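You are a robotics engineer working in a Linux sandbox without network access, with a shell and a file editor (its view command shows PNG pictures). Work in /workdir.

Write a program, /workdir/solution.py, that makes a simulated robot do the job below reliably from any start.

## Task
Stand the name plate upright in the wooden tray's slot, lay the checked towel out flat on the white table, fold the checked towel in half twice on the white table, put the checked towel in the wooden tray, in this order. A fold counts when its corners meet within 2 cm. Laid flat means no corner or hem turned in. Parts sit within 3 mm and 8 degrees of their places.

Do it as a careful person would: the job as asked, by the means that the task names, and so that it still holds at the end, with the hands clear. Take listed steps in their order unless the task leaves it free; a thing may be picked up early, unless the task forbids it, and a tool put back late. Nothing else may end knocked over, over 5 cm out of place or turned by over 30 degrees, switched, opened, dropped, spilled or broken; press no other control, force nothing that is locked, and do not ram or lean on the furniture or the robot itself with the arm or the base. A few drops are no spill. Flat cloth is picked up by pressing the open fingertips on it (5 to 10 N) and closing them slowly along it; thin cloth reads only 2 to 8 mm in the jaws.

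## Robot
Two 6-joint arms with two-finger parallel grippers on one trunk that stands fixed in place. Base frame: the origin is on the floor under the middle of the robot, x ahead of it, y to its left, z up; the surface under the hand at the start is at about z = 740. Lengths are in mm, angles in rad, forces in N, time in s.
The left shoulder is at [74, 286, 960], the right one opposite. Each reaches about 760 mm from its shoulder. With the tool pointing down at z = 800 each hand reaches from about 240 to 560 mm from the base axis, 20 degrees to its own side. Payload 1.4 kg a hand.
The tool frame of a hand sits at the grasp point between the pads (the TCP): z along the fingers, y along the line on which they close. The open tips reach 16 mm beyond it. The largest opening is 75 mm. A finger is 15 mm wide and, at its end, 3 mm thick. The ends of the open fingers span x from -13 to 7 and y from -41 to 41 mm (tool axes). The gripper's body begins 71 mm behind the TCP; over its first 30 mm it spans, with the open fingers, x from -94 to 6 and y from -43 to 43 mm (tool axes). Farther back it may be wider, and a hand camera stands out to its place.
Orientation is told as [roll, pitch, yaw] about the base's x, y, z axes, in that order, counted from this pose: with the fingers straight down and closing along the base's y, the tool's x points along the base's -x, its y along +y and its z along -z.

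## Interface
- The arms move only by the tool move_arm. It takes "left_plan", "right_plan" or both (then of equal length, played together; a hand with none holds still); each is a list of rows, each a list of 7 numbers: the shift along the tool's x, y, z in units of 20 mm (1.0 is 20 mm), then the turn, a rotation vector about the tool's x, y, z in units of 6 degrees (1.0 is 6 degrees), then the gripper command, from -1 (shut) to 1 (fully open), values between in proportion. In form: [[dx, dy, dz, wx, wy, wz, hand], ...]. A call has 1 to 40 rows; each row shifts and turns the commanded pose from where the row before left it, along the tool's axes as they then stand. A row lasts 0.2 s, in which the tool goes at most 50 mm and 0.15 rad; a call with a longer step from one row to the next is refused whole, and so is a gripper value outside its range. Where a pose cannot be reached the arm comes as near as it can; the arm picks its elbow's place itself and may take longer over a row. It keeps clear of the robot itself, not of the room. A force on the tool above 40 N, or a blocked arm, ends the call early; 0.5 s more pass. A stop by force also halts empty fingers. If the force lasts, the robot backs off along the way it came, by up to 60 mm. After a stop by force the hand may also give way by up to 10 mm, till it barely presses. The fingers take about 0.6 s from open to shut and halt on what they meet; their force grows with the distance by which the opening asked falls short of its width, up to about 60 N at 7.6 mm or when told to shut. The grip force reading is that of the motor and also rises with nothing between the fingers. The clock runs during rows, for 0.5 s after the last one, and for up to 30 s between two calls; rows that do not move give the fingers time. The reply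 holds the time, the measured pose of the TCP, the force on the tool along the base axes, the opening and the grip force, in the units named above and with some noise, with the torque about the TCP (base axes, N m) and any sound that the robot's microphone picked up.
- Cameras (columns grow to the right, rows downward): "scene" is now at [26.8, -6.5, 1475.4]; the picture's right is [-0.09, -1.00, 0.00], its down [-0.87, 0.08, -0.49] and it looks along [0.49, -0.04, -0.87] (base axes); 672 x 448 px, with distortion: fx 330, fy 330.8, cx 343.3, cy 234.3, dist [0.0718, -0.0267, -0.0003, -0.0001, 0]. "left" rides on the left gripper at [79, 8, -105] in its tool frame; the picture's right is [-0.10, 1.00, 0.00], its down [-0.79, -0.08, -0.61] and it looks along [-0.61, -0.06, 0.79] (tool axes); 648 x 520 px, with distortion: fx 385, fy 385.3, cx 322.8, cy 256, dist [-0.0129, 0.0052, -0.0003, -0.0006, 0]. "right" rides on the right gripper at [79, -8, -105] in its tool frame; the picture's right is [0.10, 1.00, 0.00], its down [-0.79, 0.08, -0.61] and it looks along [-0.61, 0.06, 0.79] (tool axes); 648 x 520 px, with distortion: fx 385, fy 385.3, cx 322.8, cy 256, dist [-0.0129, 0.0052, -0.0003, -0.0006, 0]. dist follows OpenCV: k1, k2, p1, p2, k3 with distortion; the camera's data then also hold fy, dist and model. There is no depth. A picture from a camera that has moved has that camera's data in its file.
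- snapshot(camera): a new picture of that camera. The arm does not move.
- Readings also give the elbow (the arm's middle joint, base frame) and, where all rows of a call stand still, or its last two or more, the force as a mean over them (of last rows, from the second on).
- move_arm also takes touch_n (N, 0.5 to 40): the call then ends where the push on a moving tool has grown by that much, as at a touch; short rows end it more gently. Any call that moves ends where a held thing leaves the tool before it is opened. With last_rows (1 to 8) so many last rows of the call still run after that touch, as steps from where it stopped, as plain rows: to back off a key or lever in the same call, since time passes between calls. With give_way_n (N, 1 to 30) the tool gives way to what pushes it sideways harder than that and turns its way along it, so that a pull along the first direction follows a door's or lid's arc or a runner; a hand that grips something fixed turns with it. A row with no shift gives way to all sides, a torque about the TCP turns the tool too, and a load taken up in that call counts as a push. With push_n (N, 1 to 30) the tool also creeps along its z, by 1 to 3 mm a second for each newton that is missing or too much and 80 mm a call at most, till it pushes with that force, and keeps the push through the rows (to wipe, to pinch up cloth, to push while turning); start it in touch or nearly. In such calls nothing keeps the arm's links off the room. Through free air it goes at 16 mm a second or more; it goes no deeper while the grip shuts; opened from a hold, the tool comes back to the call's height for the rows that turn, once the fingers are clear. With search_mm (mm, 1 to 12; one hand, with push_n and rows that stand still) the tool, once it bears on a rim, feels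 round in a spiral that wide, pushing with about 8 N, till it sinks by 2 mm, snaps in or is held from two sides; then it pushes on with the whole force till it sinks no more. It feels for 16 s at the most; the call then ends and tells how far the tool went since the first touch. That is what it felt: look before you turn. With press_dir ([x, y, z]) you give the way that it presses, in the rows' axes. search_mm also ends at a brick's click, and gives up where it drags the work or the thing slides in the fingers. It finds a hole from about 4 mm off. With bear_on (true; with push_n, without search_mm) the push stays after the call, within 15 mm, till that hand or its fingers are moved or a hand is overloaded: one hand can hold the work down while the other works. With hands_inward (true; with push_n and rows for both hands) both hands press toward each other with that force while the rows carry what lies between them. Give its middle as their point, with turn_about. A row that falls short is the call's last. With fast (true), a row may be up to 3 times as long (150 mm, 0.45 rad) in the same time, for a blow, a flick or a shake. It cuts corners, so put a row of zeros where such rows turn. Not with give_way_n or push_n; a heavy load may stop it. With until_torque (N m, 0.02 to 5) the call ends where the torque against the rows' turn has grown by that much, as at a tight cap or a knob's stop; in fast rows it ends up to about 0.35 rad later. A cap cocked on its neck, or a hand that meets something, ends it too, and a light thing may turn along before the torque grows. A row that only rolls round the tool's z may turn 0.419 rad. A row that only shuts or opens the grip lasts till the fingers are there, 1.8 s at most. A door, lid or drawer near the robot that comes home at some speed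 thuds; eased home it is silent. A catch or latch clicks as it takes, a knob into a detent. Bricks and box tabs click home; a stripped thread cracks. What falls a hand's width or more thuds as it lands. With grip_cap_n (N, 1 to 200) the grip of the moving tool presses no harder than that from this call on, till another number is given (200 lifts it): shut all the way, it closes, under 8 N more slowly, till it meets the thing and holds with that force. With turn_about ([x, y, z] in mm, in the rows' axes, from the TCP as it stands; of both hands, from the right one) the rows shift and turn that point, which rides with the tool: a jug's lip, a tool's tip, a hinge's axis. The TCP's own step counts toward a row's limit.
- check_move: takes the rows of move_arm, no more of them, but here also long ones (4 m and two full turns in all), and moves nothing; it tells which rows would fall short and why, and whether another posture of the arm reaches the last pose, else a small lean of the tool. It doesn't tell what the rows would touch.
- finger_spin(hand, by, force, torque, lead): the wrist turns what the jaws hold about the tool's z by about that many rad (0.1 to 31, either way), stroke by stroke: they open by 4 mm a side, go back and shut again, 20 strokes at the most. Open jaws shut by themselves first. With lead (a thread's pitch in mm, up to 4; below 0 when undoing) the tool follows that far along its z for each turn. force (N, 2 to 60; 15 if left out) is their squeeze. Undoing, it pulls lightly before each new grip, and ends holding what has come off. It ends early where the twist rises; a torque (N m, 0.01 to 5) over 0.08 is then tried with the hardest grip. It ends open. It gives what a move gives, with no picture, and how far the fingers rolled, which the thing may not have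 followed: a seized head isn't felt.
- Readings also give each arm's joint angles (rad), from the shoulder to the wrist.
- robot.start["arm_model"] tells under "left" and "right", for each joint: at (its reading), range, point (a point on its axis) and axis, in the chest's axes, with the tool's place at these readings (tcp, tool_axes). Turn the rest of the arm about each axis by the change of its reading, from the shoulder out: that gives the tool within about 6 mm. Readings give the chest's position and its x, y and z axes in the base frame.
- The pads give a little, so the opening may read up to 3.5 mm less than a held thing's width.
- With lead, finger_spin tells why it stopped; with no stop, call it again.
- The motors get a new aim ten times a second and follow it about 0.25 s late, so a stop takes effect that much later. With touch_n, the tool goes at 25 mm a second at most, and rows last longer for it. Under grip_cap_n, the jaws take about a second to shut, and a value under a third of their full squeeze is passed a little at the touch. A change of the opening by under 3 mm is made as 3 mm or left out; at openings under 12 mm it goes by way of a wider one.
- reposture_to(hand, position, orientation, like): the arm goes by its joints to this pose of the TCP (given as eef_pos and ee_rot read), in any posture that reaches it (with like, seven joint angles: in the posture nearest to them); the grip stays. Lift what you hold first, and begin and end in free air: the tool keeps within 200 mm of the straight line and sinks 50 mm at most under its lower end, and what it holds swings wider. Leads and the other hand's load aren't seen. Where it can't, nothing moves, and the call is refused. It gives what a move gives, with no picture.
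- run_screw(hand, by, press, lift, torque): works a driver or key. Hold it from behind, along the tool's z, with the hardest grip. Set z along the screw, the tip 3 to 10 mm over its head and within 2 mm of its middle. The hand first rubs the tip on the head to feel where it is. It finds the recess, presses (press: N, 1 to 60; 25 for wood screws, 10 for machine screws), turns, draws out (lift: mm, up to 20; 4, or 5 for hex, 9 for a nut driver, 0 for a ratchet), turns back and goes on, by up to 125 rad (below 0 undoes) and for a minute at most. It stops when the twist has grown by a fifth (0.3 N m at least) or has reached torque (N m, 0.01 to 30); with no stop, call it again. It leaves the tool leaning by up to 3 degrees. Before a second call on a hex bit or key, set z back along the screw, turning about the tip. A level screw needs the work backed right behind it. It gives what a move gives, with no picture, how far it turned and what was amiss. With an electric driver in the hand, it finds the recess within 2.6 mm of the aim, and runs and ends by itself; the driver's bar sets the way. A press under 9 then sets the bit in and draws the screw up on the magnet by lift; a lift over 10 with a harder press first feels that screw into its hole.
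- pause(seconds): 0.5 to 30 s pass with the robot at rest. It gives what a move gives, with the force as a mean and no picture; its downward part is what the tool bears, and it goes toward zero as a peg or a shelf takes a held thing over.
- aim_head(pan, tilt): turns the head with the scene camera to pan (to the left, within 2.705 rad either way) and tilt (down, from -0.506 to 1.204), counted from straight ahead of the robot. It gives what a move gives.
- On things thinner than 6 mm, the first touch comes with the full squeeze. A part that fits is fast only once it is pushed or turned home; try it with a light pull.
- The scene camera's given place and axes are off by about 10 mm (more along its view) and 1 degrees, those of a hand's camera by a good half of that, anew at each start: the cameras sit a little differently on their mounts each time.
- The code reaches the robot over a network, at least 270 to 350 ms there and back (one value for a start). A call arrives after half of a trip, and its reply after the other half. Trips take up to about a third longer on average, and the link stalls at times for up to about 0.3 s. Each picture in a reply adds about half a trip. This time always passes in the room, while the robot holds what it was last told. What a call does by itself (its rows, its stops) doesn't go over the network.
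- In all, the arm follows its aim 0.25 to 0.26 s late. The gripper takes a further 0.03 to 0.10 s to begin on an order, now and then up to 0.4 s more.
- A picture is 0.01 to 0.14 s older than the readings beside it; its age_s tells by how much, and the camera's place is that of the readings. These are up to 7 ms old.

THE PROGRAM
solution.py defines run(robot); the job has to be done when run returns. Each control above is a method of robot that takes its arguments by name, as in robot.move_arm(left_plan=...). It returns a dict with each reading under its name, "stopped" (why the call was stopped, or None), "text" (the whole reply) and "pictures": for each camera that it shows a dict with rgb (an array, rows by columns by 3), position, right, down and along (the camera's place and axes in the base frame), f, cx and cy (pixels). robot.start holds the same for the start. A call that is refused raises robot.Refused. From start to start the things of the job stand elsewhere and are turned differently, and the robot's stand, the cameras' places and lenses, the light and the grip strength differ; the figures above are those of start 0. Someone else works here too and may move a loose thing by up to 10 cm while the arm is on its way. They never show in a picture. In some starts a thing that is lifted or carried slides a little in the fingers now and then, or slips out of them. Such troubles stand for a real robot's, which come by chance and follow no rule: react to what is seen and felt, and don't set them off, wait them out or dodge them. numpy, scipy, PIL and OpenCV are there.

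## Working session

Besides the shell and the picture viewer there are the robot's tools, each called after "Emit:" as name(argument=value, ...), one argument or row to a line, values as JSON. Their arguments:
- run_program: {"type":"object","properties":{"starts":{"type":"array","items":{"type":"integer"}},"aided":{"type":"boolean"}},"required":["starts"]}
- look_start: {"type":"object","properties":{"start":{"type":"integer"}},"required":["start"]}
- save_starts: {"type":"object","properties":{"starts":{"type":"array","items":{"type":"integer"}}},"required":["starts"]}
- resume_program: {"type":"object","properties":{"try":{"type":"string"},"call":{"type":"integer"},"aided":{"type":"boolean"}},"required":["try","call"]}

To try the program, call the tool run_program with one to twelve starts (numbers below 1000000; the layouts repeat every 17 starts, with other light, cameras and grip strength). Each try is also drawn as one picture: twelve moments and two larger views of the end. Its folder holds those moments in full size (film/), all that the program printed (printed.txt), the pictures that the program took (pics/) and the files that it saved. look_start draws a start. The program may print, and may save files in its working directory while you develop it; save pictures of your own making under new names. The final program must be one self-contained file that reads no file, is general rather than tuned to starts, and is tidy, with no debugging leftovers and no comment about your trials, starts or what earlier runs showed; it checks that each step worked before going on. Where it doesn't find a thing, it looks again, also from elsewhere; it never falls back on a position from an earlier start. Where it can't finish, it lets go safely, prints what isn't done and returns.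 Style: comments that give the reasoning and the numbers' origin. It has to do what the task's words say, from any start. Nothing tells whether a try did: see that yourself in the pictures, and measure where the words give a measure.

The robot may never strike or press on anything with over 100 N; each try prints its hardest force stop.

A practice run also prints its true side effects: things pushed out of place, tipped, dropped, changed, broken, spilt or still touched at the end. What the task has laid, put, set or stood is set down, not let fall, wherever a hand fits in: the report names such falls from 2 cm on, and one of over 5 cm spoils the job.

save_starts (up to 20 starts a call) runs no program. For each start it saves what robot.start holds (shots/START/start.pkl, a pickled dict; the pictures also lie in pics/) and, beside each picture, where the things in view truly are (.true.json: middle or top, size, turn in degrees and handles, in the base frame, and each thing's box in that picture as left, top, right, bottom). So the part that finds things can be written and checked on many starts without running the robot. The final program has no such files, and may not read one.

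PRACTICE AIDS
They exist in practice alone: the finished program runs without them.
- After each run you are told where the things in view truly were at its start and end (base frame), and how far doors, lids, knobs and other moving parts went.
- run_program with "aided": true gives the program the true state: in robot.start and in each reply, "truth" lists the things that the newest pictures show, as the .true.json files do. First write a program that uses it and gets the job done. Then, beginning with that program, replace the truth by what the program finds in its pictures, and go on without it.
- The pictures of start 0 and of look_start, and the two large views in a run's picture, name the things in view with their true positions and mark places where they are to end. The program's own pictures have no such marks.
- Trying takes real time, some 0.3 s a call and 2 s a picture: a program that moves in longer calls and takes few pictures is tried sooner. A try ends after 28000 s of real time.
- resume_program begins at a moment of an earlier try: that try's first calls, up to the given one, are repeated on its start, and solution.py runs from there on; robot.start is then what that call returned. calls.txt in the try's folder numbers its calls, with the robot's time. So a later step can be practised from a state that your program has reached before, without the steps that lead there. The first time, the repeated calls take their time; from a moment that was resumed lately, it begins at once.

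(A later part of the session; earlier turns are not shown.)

```bash
cd /workdir; cat src/l_flat.py; cat src/m_fold.py
```

```text
# ---------------------------------------------------------------- step 2: laying the towel flat

def corner_spot(frame, toward):
    """The grip at a corner, for the one of its two hems that runs more nearly toward that heading."""
    axis = int(np.sin(toward - frame[2] - np.pi / 4) > 0)
    return Spot(out_of(frame, np.roll(HEM_GRIP, axis)), frame[2] + np.pi / 2 * (1 - axis), frame[2] + np.pi / 4)


def clean_corners(sheets):
    return [corner.frame for sheet in sheets for corner in sheet.corners if corner.flaw < CLEAN]


def hem_spots(sheet, k, insets):
    """The two grips on the hem that starts at corner k, and how far apart they are on the cloth.
    A flap that is turned in may reach 30 mm farther than it shows."""
    first, last = HEM_GRIP[0] + insets + 30 * (insets > 0)
    span = TOWEL[k % 2] - first - last
    frames = sheet.frames(out_of(CORNERS[k], vec((first, HEM_GRIP[1]), (first + span, HEM_GRIP[1])))) + (0, 0, CORNERS[k][2])
    lean = LEAN * (norm(frames[0, :2] - frames[1, :2]) < WIDE_SPAN + 50)
    return [Spot(frame[:2], frame[2] + np.pi / 2, frame[2] + turn, lean)
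            for frame, turn in zip(frames, (np.pi / 4, 3 * np.pi / 4))], span


class Flattening(ClothHands):
    """Looks, does what helps most, and looks again."""

    def run(self):
        self.before, self.stalls, fetched = np.inf, 0, False       # before: the faults before the last pass
        for _ in range(30):
            top = self.look()
            sheets = top.sheets()
            dev_state(self.body, sheets)
            try:
                if not top.cloth.any():
                    raise Lost
                if sheets and self.stalls < 2 and (result := self.improve(sheets, fetched)):
                    if result == "flat":
                        return sheets[0]
                else:
                    self.before, self.stalls = np.inf, 0
                    self.open_up(top, sheets, fetched)
                fetched = False
            except OutOfReach as lost:
                blame(lost)
                self.put_down()
                self.stalls += fetched
                fetched = True
                self.fetch(self.look())
            except Lost as lost:
                blame(lost)
                self.put_down()
                self.stalls += 1
        raise Trouble("the towel does not lie flat")

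    def improve(self, sheets, fetched):
        """One step with a towel that shows some of a hem: returns "flat", "tried", or None if there is too little."""
        sheet, near = sheets[0], self.room()[0]
        faults, before, self.before = sheet.faults().sum(), self.before, np.inf
        flawed = {k for k in range(4) if sheet.corners[k].flaw > CLEAN}
        if faults <= 6:
            for k in sorted(flawed | {sheet.white_corner(), (sheet.white_corner() + 2) % 4}):
                state = self.brush(sheet, k)
                if state != "open":
                    self.turn_over(sheet, k - k % 2) if state == "tucked" else self.hem_pass(sheet, k - k % 2, vec(0, 0))
                    return "tried"
            if faults <= 1 + len(flawed) and sheet.slack() < 12:
                if min(corner.frame[0] for corner in sheet.corners) < near:
                    raise OutOfReach
                return "flat"
        options = []
        for part in sheets[:2]:
            for k in (0, 2):
                insets = part.insets(k)
                spots, span = hem_spots(part, k, insets)
                run = spots[1].point - spots[0].point
                if min(span, norm(run)) >= LEAN_SPAN and abs(run[0]) < 1.4 * abs(run[1]):
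                    reached = self.within_reach(by_hand(spots))
                    if reached or not fetched:
                        options.append((span + 50 * reached - 0.1 * spots[0].point[0], part, k, insets))
        if not options:
            return None
        _, part, k, insets = max(options, key=lambda option: option[0])
        print("  hem", k, insets)
        stalled = faults > 0.75 * before
        if stalled and part is sheet and not insets.any():
            self.turn_over(sheet, 2 - k)
        else:
            self.stalls = self.stalls + 1 if stalled else self.stalls * (before == np.inf)
            self.hem_pass(part, k, insets)
            self.before = faults
        return "tried"

    def fetch(self, top):
        """Drags the towel within better reach, or back from over the table's edge. Fingertips that only press leave no crease."""
        if not top.cloth.any():
            return
        points, (near, _, y) = top.inner(1), self.room()
        middle, front = points.mean(0), points[:, 0].min()
        shift = vec(near + 35 - front if front < near + 8 else max(415 - middle[0], max(near - 30, 245) - front), y - middle[1])
        shift[1] *= min(1, 40 / abs(shift[1] + 1e-9)) if top.share() < 0.45 and abs(shift[1]) < 330 else 1
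        print("  fetch", shift)
        point = points[np.linalg.norm(points - middle - 50 * unit(shift), axis=1).argmin()]
        hand = self.nearer_hand(point + shift / 2)
        try:
            poses = [self.pinch_pose(hand, Spot(place, self.azimuth(hand, point) + np.pi / 2, self.azimuth(hand, point)), 60)
                     for place in (point, point + shift)]
        except OutOfReach:
            return
        self.hover({hand: poses[0]}, 60, opening(LAYERS_MM))
        self.body.move({hand: [(p - (self.press_depth(hand, p) - 6) * UP, R) for p, R in poses] +
                        [(poses[1][0] + 60 * UP, poses[1][1])]}, step=12)

    def inspect(self, hand, top, point, inward):
        """Looks closely at an end of the towel. Returns the frame of an open corner there, or None, and the view."""
        close = self.peer({hand: Spot(point, self.azimuth(hand, point) + np.pi / 2, inward)}, 70)[hand]
        frames = [frame for frame in clean_corners(close.sheets()) if norm(out_of(frame, (28, 28)) - point) < 60]
        return min(frames, key=lambda frame: norm(frame[:2] - point), default=None), close

    def take_end(self, hand, top, ends):
        """Pinches the first of these ends that proves to be an open corner, or else the first within reach."""
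        plain = None
        for end in ends:
            point = top.within(end, 40)
            inward = heading(point - end)
            try:
                frame, close = self.inspect(hand, top, point, inward)
            except OutOfReach:
                continue
            if frame is not None:       # the hem whose grip turns the wrist least
                ahead = self.azimuth(hand, point) - SIDE[hand] * 0.3
                print("  corner")
                return self.pinch({hand: corner_spot(frame, ahead if np.cos(ahead - frame[2] - np.pi / 4) > 0 else ahead + np.pi)})
            shift, likeness = top.offset(close, point, vec(0, 0), 70, 18)
            if plain is None and likeness > 0.6:
                plain = Spot(point + shift, inward + wrap(close.grain(point + shift) - inward, np.pi / 2), inward)
        if plain is None:
            raise OutOfReach
        if not self.within_reach({hand: plain}):
            plain = plain._replace(closing=plain.closing + np.pi / 2)
        self.pinch({hand: plain})

    def open_up(self, top, sheets, fetched):
        """From a heap to a roughly spread towel. It hangs from one corner and is laid down toward that
        hand's side; the other hand takes the end that trails, which is a corner or near one."""
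        hand, other = OTHER[self.station.near], self.station.near
        middle, side = top.inner(1).mean(0), SIDE[hand]
        if middle[0] > 475 and not fetched:
            raise OutOfReach
        corners = sorted((frame[:2] for frame in clean_corners(sheets)), key=lambda tip: -side * tip[1])
        self.take_end(hand, top, (corners + top.ends(lambda points: np.linalg.norm(points - middle, axis=1), 3))[:4])
        x = max(self.room()[0] + 130, 400)
        way = glide(vec(x, -side * 40), vec(x, side * 460), TABLE_Z + 515, LOW_Z)[:5]
        self.carry({hand: [(at_height(self.body.tip(hand), 900), self.inward(hand))] +
                    [(tip, -side * np.pi / 2) for tip in [way[0] + 15 * UP] + way[1:]]})
        for last in (False, True):
            top = self.look()
            dev_state(self.body, top.sheets())
            try:
                if not top.cloth.any():
                    raise Lost
                self.take_end(other, top, top.ends(lambda points: -side * points[:, 1], 1))
                break
            except Lost:
                if last:
                    raise
                self.hover({other: self.body.pose(other)}, 50, 1.0)
        self.spread()
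        if self.swap():
            self.spread()
        self.let_go(list(self.holds))

    def spread(self):
        """Stretches what the two hands hold and lays it down so that the free side, which comes out best, is the near one."""
        near, _, y = self.room(norm(TOWEL) / 2 + 15)
        span, end = self.stretch(vec(430, y, 1060), 500, both(-90)), max(near + 330, 565)
        self.carry_pair(glide(vec(end - 335, y), vec(end, y), 1050, TABLE_Z + 35), span, both(-90))

    def swap(self):
        """Held along its diagonal, the towel shows a third corner, from which a hem runs to each hand.
        The hand on the shorter hem then takes that corner instead: now the two hold a long hem."""
        top = self.look()
        sheets = top.sheets()
        dev_state(self.body, sheets)
        for frame in clean_corners(sheets):
            tips = {hand: into(frame, self.body.tip(hand)) for hand in HANDS}
            if all(-50 < tip.min() < 110 and tip.max() > 170 for tip in tips.values()):
                hand = min(HANDS, key=lambda h: tips[h].max())
                print("  swap", hand, tips)
                self.let_go([hand])
                frame = self.inspect(hand, top, out_of(frame, (28, 28)), frame[2] + np.pi / 4)[0]
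                if frame is not None:
                    self.pinch({hand: corner_spot(frame, heading(self.body.tip(OTHER[hand])[:2] - frame[:2]))})
                return frame is not None
        return False

    def hem_pass(self, sheet, k, insets):
        """Lifts the towel by a long hem, so that whatever is turned in can fall open, and lays it down with the
        same face up: going away from the robot (way = 1) if that is the far hem."""
        spots, span = hem_spots(sheet, k, insets)
        hands = by_hand(spots)
        self.take(hands, sheet.top)
        near, far, y = self.room()
        way = 1 if hands["left"] is spots[1] else -1
        inward, y = both(-90 - 45 * way), y + way * (insets[0] - insets[1]) / 2
        high = TABLE_Z + 17 + min(np.hypot(TOWEL[1] - HEM_GRIP[1], insets.max()), 380)
        span = self.stretch(vec(450, y, high + 15), span + 12, inward)
        end = max(near + 275, 525) if way > 0 else max(near + 80, 325)
        start = end - 330 if way > 0 else min(far - 60, 700)
        self.carry_pair(glide(vec(start, y), vec(end, y), high, STRIP_Z), span, inward)
        self.set_down(vec(way, 0, 0))

    def set_down(self, out):
        """Lets go of a hem. The strip beyond the fingers hangs along them, so they swing
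        outward first: it then lands pointing outward instead of being tucked under."""
        body, goals = self.body, {}
        for hand, hold in self.holds.items():
            p, R = body.aim(hand)
            tips = p + TIP * R[:, 2], at_height(p + TIP * R[:, 2] + 13 * out, LOW_Z)
            for tilt in np.radians((35, 25, 15)):
                axes = rot(tilt * np.cross(out, UP)) @ tool_down(yaw_of(R), hold.lean)
                poses = [(tip - TIP * axes[:, 2], axes) for tip in tips]
                if hand not in goals and all(body.arm[hand].fits(*pose) for pose in poses):
                    goals[hand] = poses
        if goals:
            body.move(goals, step=20, by_joints=True)
        self.release(dict.fromkeys(HANDS, 32 * out))

    def brush(self, sheet, k):
        """Looks closely at corner k. A small flap is too light to fall open, so the shut fingers stroke it
        outward and press it down. Returns "open", "brushed" or, if that didn't help, "tucked" (under)."""
        frame, body = sheet.corners[k].frame, self.body
        inward = frame[2] + np.pi / 4
        spot = Spot(out_of(frame, (16, 16)), inward, inward)
        hand = self.nearer_hand(spot.point - sheet.place(TOWEL / 2))
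        shifts, views = self.match({hand: spot}, sheet.top)
        before = sheet.tip_ink(k, views[hand], shifts[hand])
        if before > 0.7:
            return "open"
        p, R = self.pinch_pose(hand, shifted(spot, shifts[hand] - 10 * along(inward)[:2]), 60)
        inside = p + 65 * along(inward)
        body.move({hand: (inside + 45 * UP, R)}, grip=-1.0, rest=1)
        body.move({hand: [(inside + 5 * UP, R), (p + 5 * UP, R), (p - 10 * UP, R), (p + 30 * UP, R)]}, step=9)
        close = self.peer({hand: shifted(spot, shifts[hand])}, 30)[hand]
        after = sheet.tip_ink(k, close, sheet.top.offset(close, spot.point, shifts[hand], 70, 14)[0])
        return "tucked" if after < min(before + 0.15, 0.35) else "brushed"

    def turn_over(self, sheet, hem):
        """What is tucked under stays so however the towel is laid down. A fold off the middle brings the
        underside of that hem into the open, 100 mm wide; a pass from there leaves the towel turned over."""
        near = self.room()[0]
        way = 1 if sheet.place(vec(TOWEL[0] / 2, hem * TOWEL[1] / 2))[0] > sheet.place(TOWEL / 2)[0] else -1
        print("  turn over", hem, way)
        self.fold_along(sheet, TOWEL[1] / 2 + 50 * (1 - hem), way, max(near + 225, 490) if way > 0 else max(near + 50, 310))
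        top = self.look()
        reds = top.reds()
        sheets = top.sheets(reds[way * reds[:, 0] < (way * reds[:, 0]).min() + 70]) if len(reds) else []
        dev_state(self.body, sheets)
        if not sheets:
            raise Lost
        sheet = sheets[0]
        hem = min((0, 2), key=lambda k: np.abs(sheet.on_cloth[:, 1] - k * TOWEL[1] / 2).mean())
        insets = sheet.insets(hem)
        for k in range(2):
            if insets[k] <= 3 * CHECK and (sheet.corners[hem + k].flaw > CLEAN or hem + k == sheet.white_corner()):
                self.brush(sheet, hem + k)
                insets[k] = 0
        if hem_spots(sheet, hem, insets)[1] >= LEAN_SPAN:
            self.hem_pass(sheet, hem, insets)


# ---------------------------------------------------------------- steps 3 and 4: folding, and into the tray

FOLDED = {1: TOWEL * (1, 0.5), 2: TOWEL / 2}


class Folding(ClothHands):
    """A flap flipped over by its corners keeps the creases of the pinch. So each fold is made by lifting the
    towel by the fold line and laying it down trailing; the corners then miss by twice the pinch's error."""

    def run(self, folds=0):
        for _ in range(10):
            try:
                if folds == 0:
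                    self.fold_along(Flattening(self.station).run(), TOWEL[1] / 2, -1, max(self.room()[0] + 60, 340))
                else:
                    top, frame = self.packet(FOLDED[folds])
                    if frame is None:
                        folds = 0
                        continue
                    if folds == 2:
                        return self.stow(top, frame)
                    self.fold_across(top, frame)
                folds += 1
            except Lost as lost:
                blame(lost)
                self.put_down()
        raise Trouble("the towel is not folded")

    def packet(self, size):
        """The view and the frame, x along its length, of the folded towel; None for the frame if it isn't of that
        size. Corners that miss by 20 mm make it 10 mm wider across the fold."""
        top = self.look()
        sheets = top.sheets()
        if not sheets:
            return top, None
        frame, seen = sheets[0].outline()
        if seen[0] < seen[1]:
            frame, seen = frame + (0, 0, np.pi / 2), seen[::-1]
        dev_fold(self.body, frame, seen, sheets[0])
        return top, frame if (np.abs(seen - size) < 16).all() else None

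    def take_layers(self, hand, spot, top):
        """A single layer reads 2.6 mm at the most in the jaws."""
        self.take({hand: spot}, top, LAYERS_MM)
        if self.body.width(hand) < 2.75:
            self.release({hand: np.zeros(3)}, jaws=LAYERS_MM)
            raise Lost

    def fold_across(self, top, frame):
        """One hand takes both layers in the middle, and turns the fold toward the robot."""
        hand, ahead = self.nearer_hand(frame), wrap(frame[2] + np.pi / 2, np.pi)
        self.take_layers(hand, Spot(frame[:2], frame[2], ahead), top)
        near, _, y = self.room(FOLDED[2][1] / 2 + 70)
        end, height = vec(max(near + 70, 345), y), TABLE_Z + FOLDED[2][0]
        above, way = at_height(frame, height + 30), glide(end + (FOLDED[2][0] + 55, 0), end, height + 10, LOW_Z)
        self.carry({hand: [(above, ahead)] + [(tip, -SIDE[hand] * np.pi / 2) for tip in [above, way[0] + 15 * UP] + way]}, step=20)
        self.release({hand: vec(-LAYERS_MM / 2, 0, 0)}, jaws=LAYERS_MM)

    def stow(self, top, frame):
        """The hand on the tray's side takes all four layers behind the second fold, and lays them into the tray."""
        hand, ahead, tray = self.station.near, wrap(frame[2], np.pi), self.station.tray
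        self.take_layers(hand, Spot(frame[:2] - (FOLDED[2][0] / 2) * along(ahead)[:2], ahead, ahead), top)
        hanging = FOLDED[2][0] - 30
        way = glide(out_of(tray, (TRAY_HALF[0] + 5, 0)), out_of(tray, (-85, 0)), RIM_Z + hanging - 5, TRAY_FLOOR + 16)
        self.carry({hand: [(at_height(frame, RIM_Z + hanging + 50), ahead)] + [(tip, tray[2]) for tip in [way[0] + 55 * UP] + way]}, step=20)
        self.release({hand: -10 * along(tray[2])}, TRAY_FLOOR + 6, 0.0)
        self.look()
        dev_fold(self.body, tray, vec(0, 0), None)
```

```bash
cd /workdir; cat src/j_job.py; cat src/dev.py
```

```text
# ---------------------------------------------------------------- the robot at the table

PRESS = 16.0               # the soft arm turns this overtravel into the 5 to 10 N that a pinch needs
HEAD_TILT = 1.05           # with the head straight, the scene camera then sees the whole table


class Station:
    """The robot with calibrated cameras, and where the tray stands."""

    def __init__(self, robot):
        self.robot, self.body = robot, Body(robot)
        self.tray = self.table = self.near = self.surveyed = None

    def park(self, hands=HANDS):
        """Beside the table's near corners the arms hide nothing from the scene camera."""
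        goals = {h: (vec(250, SIDE[h] * 520, 980), tool_down(SIDE[h] * np.pi / 4)) for h in hands}
        goals = {h: goal for h, goal in goals.items() if norm(self.body.aim(h)[0] - goal[0]) > 15}
        if goals:
            self.body.move(goals, step=45, by_joints=True)
            self.body.settle(goals)

    def hand_view(self, hand, tip, yaw, lean=0.0):
        pose = self.body.arm[hand].reach(tip, np.radians(yaw), np.radians(lean))
        if pose is None:
            return None
        self.body.move({hand: pose}, step=45, by_joints=True, grip=1.0)
        return self.body.look(hand)

    def head_view(self, pan=0.0):
        self.robot.aim_head(pan=float(pan), tilt=HEAD_TILT)
        return self.body.look("scene")

    def find_tray(self):
        """With the head straight first, then turned to either side."""
        for pan in (0.0, -0.6, 0.6, -0.3):
            view = self.head_view(pan)
            tray = tray_pose(view)
            if tray is not None:
                return tray, view
        raise Trouble("the wooden tray is not to be seen")

    def survey(self):
        """Shows the tray to all three cameras and calibrates them on it. Turning the head brings the
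        tray to the part of the scene picture where the towel will be."""
        self.park()
        for _ in range(3):
            tray, first = self.find_tray()
            x, y, side = tray[0], tray[1], np.sign(tray[1])
            self.near = "left" if side > 0 else "right"
            far = OTHER[self.near]
            views = [first] + [self.head_view(heading(tray) + side * turn) for turn in (-0.1, 0.45)]
            self.robot.aim_head(pan=0.0, tilt=HEAD_TILT)
            views += [self.hand_view(far, vec(min(x - 110, 380), side * min(abs(y) - 340, 40), 880), 0),   # for the fingertips
                      self.hand_view(far, vec(min(x - 130, 370), side * min(abs(y) - 170, 130), 1020), side * 50, 10),
                      self.hand_view(far, vec(min(x - 20, 450), side * min(abs(y) - 220, 130), 980), side * 90, 15)]
            self.park([far])
            views += [self.hand_view(self.near, vec(x - 110, y - side * 300, 880), -side * 10),
                      self.hand_view(self.near, vec(x - 80, y - side * 50, 930), side * 90),
                      self.hand_view(self.near, vec(x - 130, y, 840), 0, -15),
                      self.hand_view(self.near, vec(x - 130, y, 950), 0)]
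            self.park([self.near])
            if norm((self.find_tray()[0] - tray) * (1, 1, 150)) > 5:
                continue                                    # it was moved meanwhile
            self.surveyed = [view for view in views if view is not None], tray
            self.tray, agreeing = calibrate(self.body, *self.surveyed)
            if len(agreeing) >= 6 and len(set(agreeing)) == 3:
                self.table = find_table(self.body.correct(first), self.tray)
                return
        raise Trouble("the cameras do not agree on the tray")

    def look_at_table(self, holding=()):
        """The table from above, with the free hands out of the way. The tray may have been moved."""
        self.park([hand for hand in HANDS if hand not in holding])
        view = self.body.look("scene")
        tray = None if holding else tray_pose(view)
        if tray is not None:
            self.tray = tray
        return Top(view, self.table, self.tray)

    def feel_table(self):
        """A pinch needs both fingertips level within a degree, which the cameras alone don't give. So
        each hand bears on the bare table with one fingertip and then the other, in two directions."""
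        body, touches = self.body, []
        for hand in HANDS:
            base = body.arm[hand].base[:2]
            for _ in range(3):
                spots = self.look_at_table().bare(70)
                spots = spots[(np.linalg.norm(spots - base, axis=1) < 450) & (spots[:, 0] > 280)]
                if not len(spots):
                    break
                spot = spots[np.linalg.norm(spots - vec(420, SIDE[hand] * 150), axis=1).argmin()]
                felt = []
                for yaw in (0.0, -SIDE[hand] * np.pi / 2):
                    for side in (-1, 1):
                        R = tool_down(yaw, 0.0, side * np.radians(-5))
                        p = at_height(spot, TABLE_Z) - TIP * R[:, 2]
                        if side < 0:
                            body.move({hand: (p + 45 * UP, R)}, by_joints=True, grip=1.0)
                        body.move({hand: [(p + 12 * UP, R)] * (side < 0) + [(p - PRESS * UP, R)]}, step=9, rest=2)
                        felt.append((hand, side, body.reading(hand)))
                    body.move({hand: (p + 60 * UP, R)}, step=20)
                if np.linalg.norm(self.look_at_table().bare(50) - spot, axis=1).min() < 5:    # and it still is bare
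                    touches += felt
                    break
        calibrate(body, *self.surveyed, touches)

    def clear(self, hand, poses, grip):
        """Whether the arm passes these poses without meeting a limit or the robot's stand."""
        if min(self.body.arm[hand].margin(*pose) for pose in poses) < 0.1:
            return False
        rows, (p0, R0) = [], self.body.told[hand]
        for p, R in (self.body.arm[hand].read(*pose) for pose in poses):
            rows.append([float(v) for v in np.r_[R0.T @ (p - p0) / ROW_MM, rotvec(R0.T @ R) / ROW_RAD, grip]])
            p0, R0 = p, R
        return "fall short" not in self.robot.check_move(**{hand + "_plan": rows})["text"]


# ---------------------------------------------------------------- step 1: the name plate

SURE = 0.55                # the lettering scores 0.7 to 0.9, other things under 0.4
PAD = vec(-3, 0, 8)        # the middle of the pads' last 16 mm, tool axes
PLATE_GRIP = vec(0, 0, 16)     # 12 mm under the top edge: the fingertips stay above the slot's box
SPARE = vec(3, 0, 0)           # room for the last corrections


class PlateWork:
    """The plate is held by its two narrow edges: so the hand gets to it even under the stand's
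    overhang, and its camera sees the plate's foot and the slot together."""

    def __init__(self, station):
        self.station, self.body, self.hand = station, station.body, station.near

    def run(self):
        plate = None
        for _ in range(5):
            held, plate = self.pick_up(plate or self.search()), None
            if held is None:
                continue
            if abs(held[1][0, 2]) > np.sin(np.radians(19)):
                plate = self.stand_down(held)       # the camera sees it edge-on: take it anew in the open
            elif self.insert(held):
                return
        raise Trouble("the name plate does not stand in its slot")

    def search(self):
        """Looks along the strip before the tray, then along the rest of the table."""
        x, y, side = self.station.tray[0], self.station.tray[1], SIDE[self.hand]
        for back, aside in ((110, 110), (110, 20), (110, -70), (150, 60), (150, -30), (60, 200), (150, 200),
                            (110, -160), (0, 110), (0, 200), (110, 300), (0, 300), (110, 400), (0, 400)):
            view = self.station.hand_view(self.hand, vec(max(x - back, 270), y - side * aside, 865), side * 90)
            score, plate = (0, None) if view is None else Lettering(view).find()
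            if score > SURE:
                facing_ahead = self.body.arm[self.hand].reach(self.body.tip(self.hand) + 10 * UP, 0.0, -0.2)
                self.body.move({self.hand: facing_ahead}, by_joints=True)
                return plate
        raise Trouble("the name plate is not to be seen")

    def pose_at(self, plate, lean, away, up):
        """The grasp pose with that lean (degrees), shifted away from the robot and up; None if the
        arm can't get there."""
        yaw = wrap(heading(plate[1][:, 1]) - self.station.tray[2], np.pi) + self.station.tray[2]
        R = tool_down(yaw, np.radians(lean))
        p = plate[0] + plate[1] @ PLATE_GRIP - R @ PAD + vec(away, 0, up)
        way = [p + vec(50, 0, 30), p - 30 * R[:, 2] - SPARE, p - SPARE]
        return (p, R) if self.station.clear(self.hand, [(point, R) for point in way], 1.0) else None

    def look_closely(self, plate):
        """From the robot's side or, where the stand is in the way, from behind."""
        for option in ((-15, 10, 37), (-39, 64, 30), (0, 0, 38)):
            pose = self.pose_at(plate, *option)
            if pose is not None:
                way = [(pose[0] + (40, 0, 20), pose[1])] if norm(self.body.aim(self.hand)[0] - pose[0]) > 70 else []
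                self.body.move({self.hand: way + [pose]}, step=30, by_joints=True, rest=1)
                score, seen = Lettering(self.body.look(self.hand)).find()
                print("hover %.2f" % score, seen and seen[0] - plate[0])
                if score > SURE:
                    return seen
        return None

    def shift(self, by, **options):
        p, R = self.body.aim(self.hand)
        self.body.move({self.hand: (p + by, R)}, **options)

    def pick_up(self, plate):
        """Returns the plate's pose in tool axes, or None if it isn't in the hand."""
        body, hand = self.body, self.hand
        for _ in range(3):                          # till two looks agree: the plate may be moved meanwhile
            before, plate = plate, self.look_closely(plate)
            if plate is None:
                self.shift(vec(40, 0, 25))
                return None
            if norm(plate[0] - before[0]) < 10:
                break
        # Leaning the hand away from the robot, and taking the plate lower, keeps it clear of the stand.
        options = (-15, 0, 0), (-15, 4, 0), (-33, 0, -8), (-39, 4, -16), (-5, 0, 0), (10, 0, 0)
        poses = (self.pose_at(plate, *option) for option in options)
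        p, R = next((pose for pose in poses if pose is not None), (None, None))
        if p is None:
            raise Trouble("the name plate is out of reach")
        body.approach(hand, (p, R), -R[:, 2], (36, 27, 0))
        body.jaws([hand], opening(2 * PLATE_HALF[0] - 10), rows=8)
        body.jaws([hand], -1.0, rows=1, rest=1)
        p, R = body.pose(hand)
        held = R.T @ (plate[0] - p) * (1, 0, 1), R.T @ plate[1]
        if not self.holding():
            body.jaws([hand], 1.0)
        self.shift(-42 * R[:, 2], step=12)
        if not self.holding():
            self.shift(vec(40, 0, 20))
            return None
        return held

    def holding(self):
        return abs(self.body.width(self.hand) - 2 * PLATE_HALF[0] + 1.5) < 4

    def carry_pose(self, held, foot, yaw):
        """The hand's pose that holds the plate upright across yaw, with its foot's middle at foot."""
        across = heading((self.body.pose(self.hand)[1] @ held[1])[:, 1])
        R = rot(UP * (across + wrap(yaw - across, np.pi) - np.pi / 2)) @ held[1].T
        return foot + PLATE_HALF[2] * UP - R @ held[0], R

    def let_go(self):
        """Stops pressing, opens, and draws the fingers out along their length."""
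        (p, R), (aim, _) = self.body.pose(self.hand), self.body.aim(self.hand)
        self.shift((p - aim) * (1, 1, 0.7))
        self.body.jaws([self.hand], 1.0)
        self.shift(-45 * R[:, 2], step=15)

    def stand_down(self, held):
        """Stands the plate on the table in front of the slot and returns its pose."""
        tray = self.station.tray
        foot = np.r_[out_of(tray, (BOX_X - 38, 0)), TABLE_Z]
        goal = self.carry_pose(held, foot, tray[2])
        self.body.move({self.hand: (goal[0] + 38 * UP, goal[1])}, step=15)
        self.body.approach(self.hand, goal, UP, (12, 6, -7))
        self.let_go()
        return standing_plate(*foot[:2], tray[2] - np.pi / 2)

    def sight(self, held):
        """Holds the plate just behind the slot, where one picture shows both: the camera's errors then
        cancel. Returns the plate's pose in the hand and the slot's, or None for the slot."""
        body, hand, tray = self.body, self.hand, self.station.tray
        mouth = np.r_[out_of(tray, (BOX_X, 0)), BOX_Z]
        for behind in (36, 44):
            body.move({hand: self.carry_pose(held, mouth + behind * along(tray[2]) + 14 * UP, tray[2])}, step=20, rest=1)
            view = body.look(hand)
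            p, R = view.tool
            plate, slot = find_held_plate(view, (p + R @ held[0], R @ held[1])), find_slot(view, tray)
            print("slot", slot and (slot[0] - mouth, np.degrees(slot[1] - tray[2]).round(1)), "plate", plate and (R.T @ (plate[0] - p) - held[0], np.degrees(rotvec(held[1].T @ R.T @ plate[1]))))
            if plate is not None:
                held = R.T @ (plate[0] - p), R.T @ plate[1]
                if slot is not None:
                    break
        return held, slot

    def enter(self, held, slot):
        """Lowers the plate into the slot; True if it is in. From 9 mm on it can't topple any more,
        and pulling it out askew could lift the light tray."""
        body, hand = self.body, self.hand
        goal = self.carry_pose(held, *slot)
        body.move({hand: (goal[0] + 17 * UP, goal[1])}, step=12)
        body.approach(hand, goal, UP, (12, 8, 4))
        print("off", body.pose(hand)[0] - goal[0])

        def depth():
            return goal[0][2] - body.pose(hand)[0][2]

        # The soft arm turns 8 mm of overtravel into about 4 N: light enough to slide the foot about on the rim.
        self.shift(-12 * UP, step=3, rest=1)
        p, R = body.aim(hand)
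        print("depth %.1f" % depth())
        for aside in (0, 3.5, -3.5):
            if depth() < 4:
                sweep = [(p + rot(UP * slot[1]) @ vec(ahead, aside, 0), R) for ahead in (-5, 5, 0)]
                body.move({hand: sweep}, step=1.2, rest=1)
                print("sweep %.1f" % depth())
        if depth() >= 4:
            self.shift(-(SLOT_DEPTH - 2) * UP, step=4, rest=1)
        print("in %.1f" % depth())
        return depth() > 9

    def insert(self, held):
        body, hand = self.body, self.hand
        for _ in range(5):
            held, slot = self.sight(held)
            if not self.holding():
                return False
            if slot is None:                          # the tray has been moved
                self.shift(80 * UP)
                self.station.park([hand])
                self.station.tray = self.station.find_tray()[0]
                body.move({hand: self.carry_pose(held, at_height(self.station.tray, 880) - (110, 0, 0),
                                                 self.station.tray[2])}, by_joints=True)
            elif self.enter(held, slot):
                self.let_go()
                return self.seated(slot)
            else:
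                body.move({hand: self.carry_pose(held, slot[0] + 16 * UP, slot[1])}, step=8)
        raise Trouble("the name plate does not go into the slot")

    def seated(self, slot):
        """The lettering must show where it is when the plate stands on the slot's floor."""
        def pose_of(x, y, yaw):
            return vec(x, y, slot[0][2] - SLOT_DEPTH + PLATE_HALF[2]), rot(UP * yaw)

        lettering = Lettering(self.body.look(self.hand))
        score, plate = lettering.refine(pose_of, np.r_[slot[0][:2], slot[1] - np.pi / 2])
        print("seated %.2f" % score, plate[0] - slot[0])
        return score > SURE and norm((plate[0] - slot[0])[:2]) < 6


# ---- development aids
import time as _time, pickle as _pickle
np.set_printoptions(precision=1, suppress=True, linewidth=220)
rad = np.radians
import builtins as _b
say = _b.print
if __name__ == '<run_path>':
    def print(*a, **k):
        with open('log.txt', 'a') as f: _b.print(*a, **k, file=f)


class Spy:
    def __init__(self, robot, verbose=True):
        self._r = robot; self.start = robot.start; self.Refused = robot.Refused; self.n = 0; self.truth = robot.start.get('truth'); self.v = verbose
        self.log = []
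        self.last = robot.start

    def __getattr__(self, name):
        f = getattr(self._r, name)
        def call(**k):
            t0 = _time.time()
            r = f(**k); self.n += 1
            if r.get('truth'): self.truth = r['truth']
            if 'left_eef_pos' in r: self.last = r
            if name == 'snapshot':
                rec = dict(pic=r['pictures'][k['camera']], truth=r.get('truth'), cam=k['camera'], state={a: b for a, b in self.last.items() if a not in ('pictures', 'text', 'truth', 'arm_model')})
                rec['pic'] = dict(rec['pic']); rec['png'] = cv2.imencode('.png', rec['pic'].pop('rgb')[:, :, ::-1])[1].tobytes()
                _pickle.dump(rec, open('s%03d_%s.pkl' % (self.n, k['camera']), 'wb'))
                if self.v: print('#%d snap %s' % (self.n, k['camera']))
            elif name == 'move_arm' and self.v:
                s = ''
                for h in HANDS:
                    if h + '_plan' in k:
                        s += ' %s n%d p%s r%s F%s w%.1f g%.0f' % (h[0], len(k[h + '_plan']), np.array(r[h + '_eef_pos']), np.degrees(r[h + '_ee_rot']), np.array(r[h + '_wrist_force']), r[h + '_grip_width'], r[h + '_grip_force'])
                extra = [l for l in r['text'].split('\n') if not l.startswith(('stopped', 'time', 'left_', 'right_', 'left joints', 'right joints', 'chest', 'head'))]
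                print('#%d t%.1f%s %s %s real %.1f' % (self.n, r['time'], s, (r['stopped'] or '')[:90], extra or '', _time.time() - t0))
            return r
        return call

    def thing(self, name):
        for t in self.truth or []:
            if t['name'] == name: return t


def dev_pinch(body, h, pose, felt=(0, 0, 0, 0)):
    t = body.robot.thing('checked towel'); p = pose[0] + TIP * pose[1][:, 2]
    d = np.linalg.norm(np.array(t['own_corners'])[:, :2] - p[:2], axis=1) if t else np.zeros(1)
    print('#%d %s %d,%d y%d w%.1f c%d d%.0f r%.1f M%.2f z%.0f F%.0f' % (body.robot.n, h[0], p[0], p[1], np.degrees(wrap(heading(pose[1][:, 1]) - np.pi / 2)), body.width(h), d.argmin(), d.min(), *felt))


def dev_state(body, sheets):
    t = body.robot.thing('checked towel'); s = sheets[0] if sheets else None
    print('#%d t%.0f open %s' % (body.robot.n, body.now['time'], t and '%s(%s)' % (t['lies_open'], ','.join('%d' % (c[2] - 741) for c in t['own_corners']))), [len(x.members) for x in sheets[:3]],
          s and '%s faults %d slack %.0f' % (' '.join('%.2f' % c.flaw for c in s.corners), s.faults().sum(), s.slack()))
    if body.now['time'] > LIMIT: raise Trouble('time')


def dev_fold(body, frame, seen, sheet):
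    t = body.robot.thing('checked towel'); c = np.array(t['own_corners']) if t else np.zeros((4, 3))
    print('#%d t%.0f FOLD' % (body.robot.n, body.now['time']), frame[:2].round(), np.degrees(frame[2]).round(), seen.round(), sheet and len(sheet.members), 'true',
          ' '.join('%d,%d,%d' % (*into(frame, q), q[2] - 741) for q in c), 'gaps', [int(norm(c[a] - c[b])) for a, b in ((0, 1), (2, 3), (0, 3), (1, 2), (0, 2), (1, 3))])


LIMIT = 1e9


def resumed(robot, cal):
    r = Spy(robot, False); s = Station.__new__(Station); b = s.body = Body.__new__(Body); s.robot = b.robot = r
    b.now = r.pause(seconds=0.5); A = np.array
    b.arm = {h: Arm(ARM_MODEL[h], A(b.now["chest position"], float)) for h in HANDS}
    for h in HANDS: b.arm[h].error = A(cal['error'][h])
    b.grip = {h: 1.0 if b.width(h) > 60 else opening(b.width(h)) if b.width(h) > 8 else -1.0 for h in HANDS}
    b.told = {h: b.reading(h) for h in HANDS}
    b.mount = {c: A(m) for c, m in cal['mount'].items()}; b.seat = {h: (A(p), A(R)) for h, (p, R) in cal['seat'].items()}
    s.tray, s.table, s.near = A(cal['tray']), tuple(A(cal['table'])), 'right'
    save_cal(s)
    return r, s


def save_cal(s):
    _pickle.dump((s.tray, s.body.mount, {h: s.body.arm[h].error for h in HANDS}, s.table), open('cal.pkl', 'wb'))


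def blame(e):
    import traceback
    print(type(e).__name__, ' '.join('%s:%d' % (x.name, x.lineno) for x in traceback.extract_tb(e.__traceback__)[1:]), e)


ARM_MODEL = {'left': {'at': [0.77405, 0.30491, 0.0, 1.56032, 1.27357, 1.57446, 0.77004], 'range': [[-2.58309, 3.01942], [-1.53589, 2.05949], [0.0, 0.0], [0.03491, 3.05433], [-1.53589, 1.53589], [0.03491, 3.10669], [-2.05949, 2.05949]], 'point': [[60.0, 300.0, -40.9], [74.3, 286.0, 0.0], [74.3, 286.0, 0.0], [131.0, 230.6, 251.8], [311.1, 54.5, 238.1], [339.5, 26.8, 164.2], [311.4, 54.4, 128.8]], 'axis': [[0.0, 0.0, -1.0], [0.6991, 0.715, 0.0], [0.0, 0.0, 0.0], [0.6991, 0.715, 0.0], [0.6991, 0.715, 0.0], [0.715, -0.6991, 0.0028], [-0.0046, -0.0007, 1.0]], 'slides': [False, False, False, False, False, False, False], 'tcp': [268.0, 54.7, -2.4], 'tool_axes': [[-1.0, 0.004, -0.0046], [0.004, 1.0, 0.0007], [0.0046, 0.0007, -1.0]]}, 'right': {'at': [0.46565, 0.14364, 0.0, 1.60727, 1.38876, 1.56661, 0.46408], 'range': [[-2.58309, 3.01942], [-1.53589, 2.05949], [0.0, 0.0], [0.03491, 3.05433], [-1.53589, 1.53589], [0.03491, 3.10669], [-2.05949, 2.05949]], 'point': [[60.0, -300.0, -40.9], [77.9, -291.0, 0.0], [77.9, -291.0, 0.0], [111.6, -274.0, 261.3], [336.6, -161.0, 276.4], [372.0, -143.2, 202.5], [336.7, -160.8, 167.1]], 'axis': [[0.0, 0.0, 1.0], [-0.4491, 0.8935, 0.0], [0.0, 0.0, 0.0], [-0.4491, 0.8935, 0.0], [-0.4491, 0.8935, 0.0], [-0.8935, -0.4491, -0.0021], [0.0, 0.0046, -1.0]], 'slides': [False, False, False, False, False, False, False], 'tcp': [292.7, -160.2, 36.1], 'tool_axes': [[-1.0, -0.0016, 0.0], [-0.0016, 1.0, 0.0046], [0.0, 0.0046, -1.0]]}}
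```

```bash
cd /workdir; cat tmp/head.py; echo ------; cat tmp/e.py; echo ------; cat tmp/eC.py; echo -----; cat tools/v.sh; echo ----; cat exp_cloth.py; echo ----; cat exp_plate.py
```

```text
def G(b,tag,cam='scene'):
    b.look(cam); t=b.robot.thing('checked towel'); c=np.array(t['own_corners'])
    say(tag,b.robot.n,' '.join('%d,%d,%d'%(*(q[:2]-c[:,:2].mean(0)),q[2]-741) for q in c),'max %d'%max(norm(a-q) for a in c for q in c),'top',t['top_z']-741,c[:,:2].mean(0).round(),'w',[b.width(h) for h in HANDS])
def edge_grip(f,hand,top,hem,outw,bite,gap=7,thick=3,until=14,press=None,match=True,lean=0.0,feel=False,rate=5,pics=False):
    b=f.body; o=along(outw); J=bite+gap
    spot=Spot(hem,outw,f.azimuth(hand,hem)-SIDE[hand]*0.3,lean)
    if match: spot=shifted(spot,f.match({hand:spot},top)[0][hand])
    p,R0=f.pinch_pose(hand,spot,30); pin=p+TIP*R0[:,2]-bite*o
    def pose(w,h,down,extra=0.0):
        R=rot((np.arcsin(h/(max(w,until)+3))+extra)*np.cross(UP,o))@R0
        y=R[:,1]*np.sign(R[:,1]@o)
        return pin+(h-down)*UP+w/2*y-TIP*R[:,2],R
    def tips():
        p,R=b.pose(hand); y=R[:,1]*np.sign(R[:,1]@o); w=b.width(hand); t=p+TIP*R[:,2]
        return np.array([(t-w/2*y)[2]-TABLE_Z,(t+(w/2+3)*y)[2]-TABLE_Z,np.degrees(-y[2])])
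    f.hover({hand:pose(J,thick,0)},25,opening(J))
    d=press or f.press_depth(hand,p)
    if feel:
        b.move({hand:[pose(J,thick,-10,0.12),pose(J,thick,d,0.12)]},step=9,rest=1); a=tips()
        b.move({hand:pose(J,thick,d,-0.12)},step=9,rest=1); c=tips(); say('feel',a,c,'thick %.1f'%(c[0]-a[1]))
    b.move({hand:[pose(J,thick,-10)]*(not feel)+[pose(J,thick,d)]},step=9,rest=1); t0=tips()
    if pics: b.look(hand)
    ws=list(np.arange(J-rate,0,-rate))+[0,0,0]
    if pics:
        for w in ws[:-2]:
            b.play({hand:[(*pose(w,thick,d),opening(w))]}); say(w,b.width(hand),b.now[hand+'_grip_force'],tips()); b.look(hand)
    else: b.play({hand:[(*pose(w,thick,d),opening(w)) for w in ws]})
    w=b.width(hand); say('tips',t0,tips())
    f.holds[hand]=Hold(0.0,0.0)
    return pin-TIP*R0[:,2],R0,w
------
def G(b,tag,cam='scene'):
    b.look(cam); t=b.robot.thing('checked towel'); c=np.array(t['own_corners'])
    say(tag,b.robot.n,' '.join('%d,%d,%d'%(*(q[:2]-c[:,:2].mean(0)),q[2]-741) for q in c),'max %d'%max(norm(a-q) for a in c for q in c),'top',t['top_z']-741,c[:,:2].mean(0).round(),'w',[b.width(h) for h in HANDS])
def edge_grip(f,hand,top,hem,outw,bite,gap=7,thick=3,until=14,press=None,match=True,lean=0.0,feel=False,rate=5,pics=False):
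    b=f.body; o=along(outw); J=bite+gap
    spot=Spot(hem,outw,f.azimuth(hand,hem)-SIDE[hand]*0.3,lean)
    if match: spot=shifted(spot,f.match({hand:spot},top)[0][hand])
    p,R0=f.pinch_pose(hand,spot,30); pin=p+TIP*R0[:,2]-bite*o
    def pose(w,h,down,extra=0.0):
        R=rot((np.arcsin(h/(max(w,until)+3))+extra)*np.cross(UP,o))@R0
        y=R[:,1]*np.sign(R[:,1]@o)
        return pin+(h-down)*UP+w/2*y-TIP*R[:,2],R
    def tips():
        p,R=b.pose(hand); y=R[:,1]*np.sign(R[:,1]@o); w=b.width(hand); t=p+TIP*R[:,2]
        return np.array([(t-w/2*y)[2]-TABLE_Z,(t+(w/2+3)*y)[2]-TABLE_Z,np.degrees(-y[2])])
    f.hover({hand:pose(J,thick,0)},25,opening(J))
    d=press or f.press_depth(hand,p)
    if feel:
        b.move({hand:[pose(J,thick,-10,0.12),pose(J,thick,d,0.12)]},step=9,rest=1); a=tips()
        b.move({hand:pose(J,thick,d,-0.12)},step=9,rest=1); c=tips(); say('feel',a,c,'thick %.1f'%(c[0]-a[1]))
    b.move({hand:[pose(J,thick,-10)]*(not feel)+[pose(J,thick,d)]},step=9,rest=1); t0=tips()
    if pics: b.look(hand)
    ws=list(np.arange(J-rate,0,-rate))+[0,0,0]
    if pics:
        for w in ws[:-2]:
            b.play({hand:[(*pose(w,thick,d),opening(w))]}); say(w,b.width(hand),b.now[hand+'_grip_force'],tips()); b.look(hand)
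    else: b.play({hand:[(*pose(w,thick,d),opening(w)) for w in ws]})
    w=b.width(hand); say('tips',t0,tips())
    f.holds[hand]=Hold(0.0,0.0)
    return pin-TIP*R0[:,2],R0,w
def run(robot):
    r,s=resumed(robot,CAL); f=Folding(s); b=s.body
    try:
        for hand,u,v,turn,kw in V['tests']:
            top=f.look(); frame,seen=top.sheets()[0].outline(); frame[2]=wrap(frame[2],np.pi/2)
            p,R,w=edge_grip(f,hand,top,out_of(frame,(v,u)),frame[2]+rad(turn),**kw)
            b.move({hand:(p+70*UP,R)},step=14,rest=1); say(hand,u,v,kw,w,b.width(hand)); G(b,'up',hand)
            if V.get('last'): break
            b.move({hand:(p+12*UP,R)},step=14); b.jaws([hand],opening(50)); b.move({hand:(p+40*UP,R)},step=14); f.holds={}; G(b,'free',hand)
    except Exception as e: blame(e); say(repr(e))
------
def G(b,tag,cam='scene'):
    b.look(cam); t=b.robot.thing('checked towel'); c=np.array(t['own_corners'])
    say(tag,b.robot.n,' '.join('%d,%d,%d'%(*(q[:2]-c[:,:2].mean(0)),q[2]-741) for q in c),'max %d'%max(norm(a-q) for a in c for q in c),'top',t['top_z']-741,c[:,:2].mean(0).round(),'w',[b.width(h) for h in HANDS])
def edge_grip(f,hand,top,hem,outw,bite,gap=7,thick=3,asym=1.0,press=None,match=True,lean=0.0):
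    b=f.body; o=along(outw); J=bite+gap
    spot=Spot(hem+((gap-J/2)*o)[:2],outw,f.azimuth(hand,hem)-SIDE[hand]*0.3,lean)
    if match: spot=shifted(spot,f.match({hand:spot},top)[0][hand])
    p,R=f.pinch_pose(hand,spot,30); tip=p+TIP*R[:,2]
    R=rot(np.arctan2(thick,J+3)*np.cross(UP,o))@R; p=tip+thick/2*UP-TIP*R[:,2]
    f.hover({hand:(p,R)},25,opening(J))
    d=press or f.press_depth(hand,p)
    b.move({hand:[(p+12*UP,R),(p-d*UP,R)]},step=9,rest=1); f.level([hand]); b.look(hand)
    q,R=b.aim(hand); n=int(J/6)
    b.play({hand:[(q-asym*min(k/n,1)*J/2*o,R,opening(J*max(1-k/n,0))) for k in range(1,n+4)]})
    w=b.width(hand); b.look(hand)
    f.holds[hand]=Hold(0.0,0.0)
    return p-asym*J/2*o,R,w
def run(robot):
    r,s=resumed(robot,CAL); f=Folding(s); b=s.body; hand='right'
    try:
        top=f.look(); frame,seen=top.sheets()[0].outline(); frame[2]=wrap(frame[2],np.pi/2); BITE=V.get('bite',24); VV=V.get('v',0)
        p,R,w=edge_grip(f,hand,top,out_of(frame,(VV,-217)),frame[2]-rad(90),BITE); say('w',w)
        ahead=yaw_of(R); x,y=p[:2]; T=TABLE_Z
        f.carry({hand:[(vec(x,y+10,T+60),ahead),(vec(x,y+40,T+200),ahead)]},step=20); G(b,'up',hand); G(b,'up')
        t=b.robot.thing('checked towel'); c=np.array(t['own_corners']); low=c[np.argsort(c[:,2])[:2]].mean(0); say('low',low,b.tip(hand))
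        end=vec(low[0]-75+VV,low[1]-V.get('short',20),T+14); start=vec(x,y+40,T+200)
        arc=[vec(start[0]+(end[0]-start[0])*k,start[1]+(end[1]-start[1])*np.sin(k*np.pi/2)**V.get('e',1.0),end[2]+(start[2]-end[2])*np.cos(k*np.pi/2)**V.get('g',1.3)) for k in np.linspace(0,0.999,8)[1:]]
        f.carry({hand: [(tip, ahead) for tip in arc]}, step=15); G(b,'over',hand)
        p,R=b.aim(hand); b.play({hand:[(p+vec(0,k*4,-min(k,2)*3),R,opening(8+k*8)) for k in range(1,7)]}); G(b,'open',hand)
        p,R=b.aim(hand); b.move({hand:(p+50*UP,R)},step=15); f.holds={}; G(b,'free',hand)
        top,frame=f.packet(FOLDED[2])
    except Exception as e: blame(e); say(repr(e))
    say(V,open('log.txt').read().split('\n')[-2])
-----
#!/bin/bash
cd /workdir; (cat tmp/cal$1.py; echo "V=dict($2)"; cat tmp/e.py) > exp.py; tools/build.sh
----
def run(robot):
    r=Spy(robot,False); s=Station(r); s.survey(); s.feel_table(); save_cal(s); f=Folding(s)
    try: f.run(); say('done',s.body.now['time'])
    except Exception as e: blame(e); say('not done', repr(e)); f.put_down()
LIMIT=520
----

def run(robot):
    r=Spy(robot,False); s=Station(r); s.survey()
    _pickle.dump((s.tray,s.body.mount,{h:s.body.arm[h].error for h in HANDS}),open('cal.pkl','wb'))
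    print('tray',s.tray[:2],np.degrees(s.tray[2]).round(2))
    try: PlateWork(s).run()
    except Trouble as e: print('TROUBLE',e)
    s.park(); s.body.look('scene')
```

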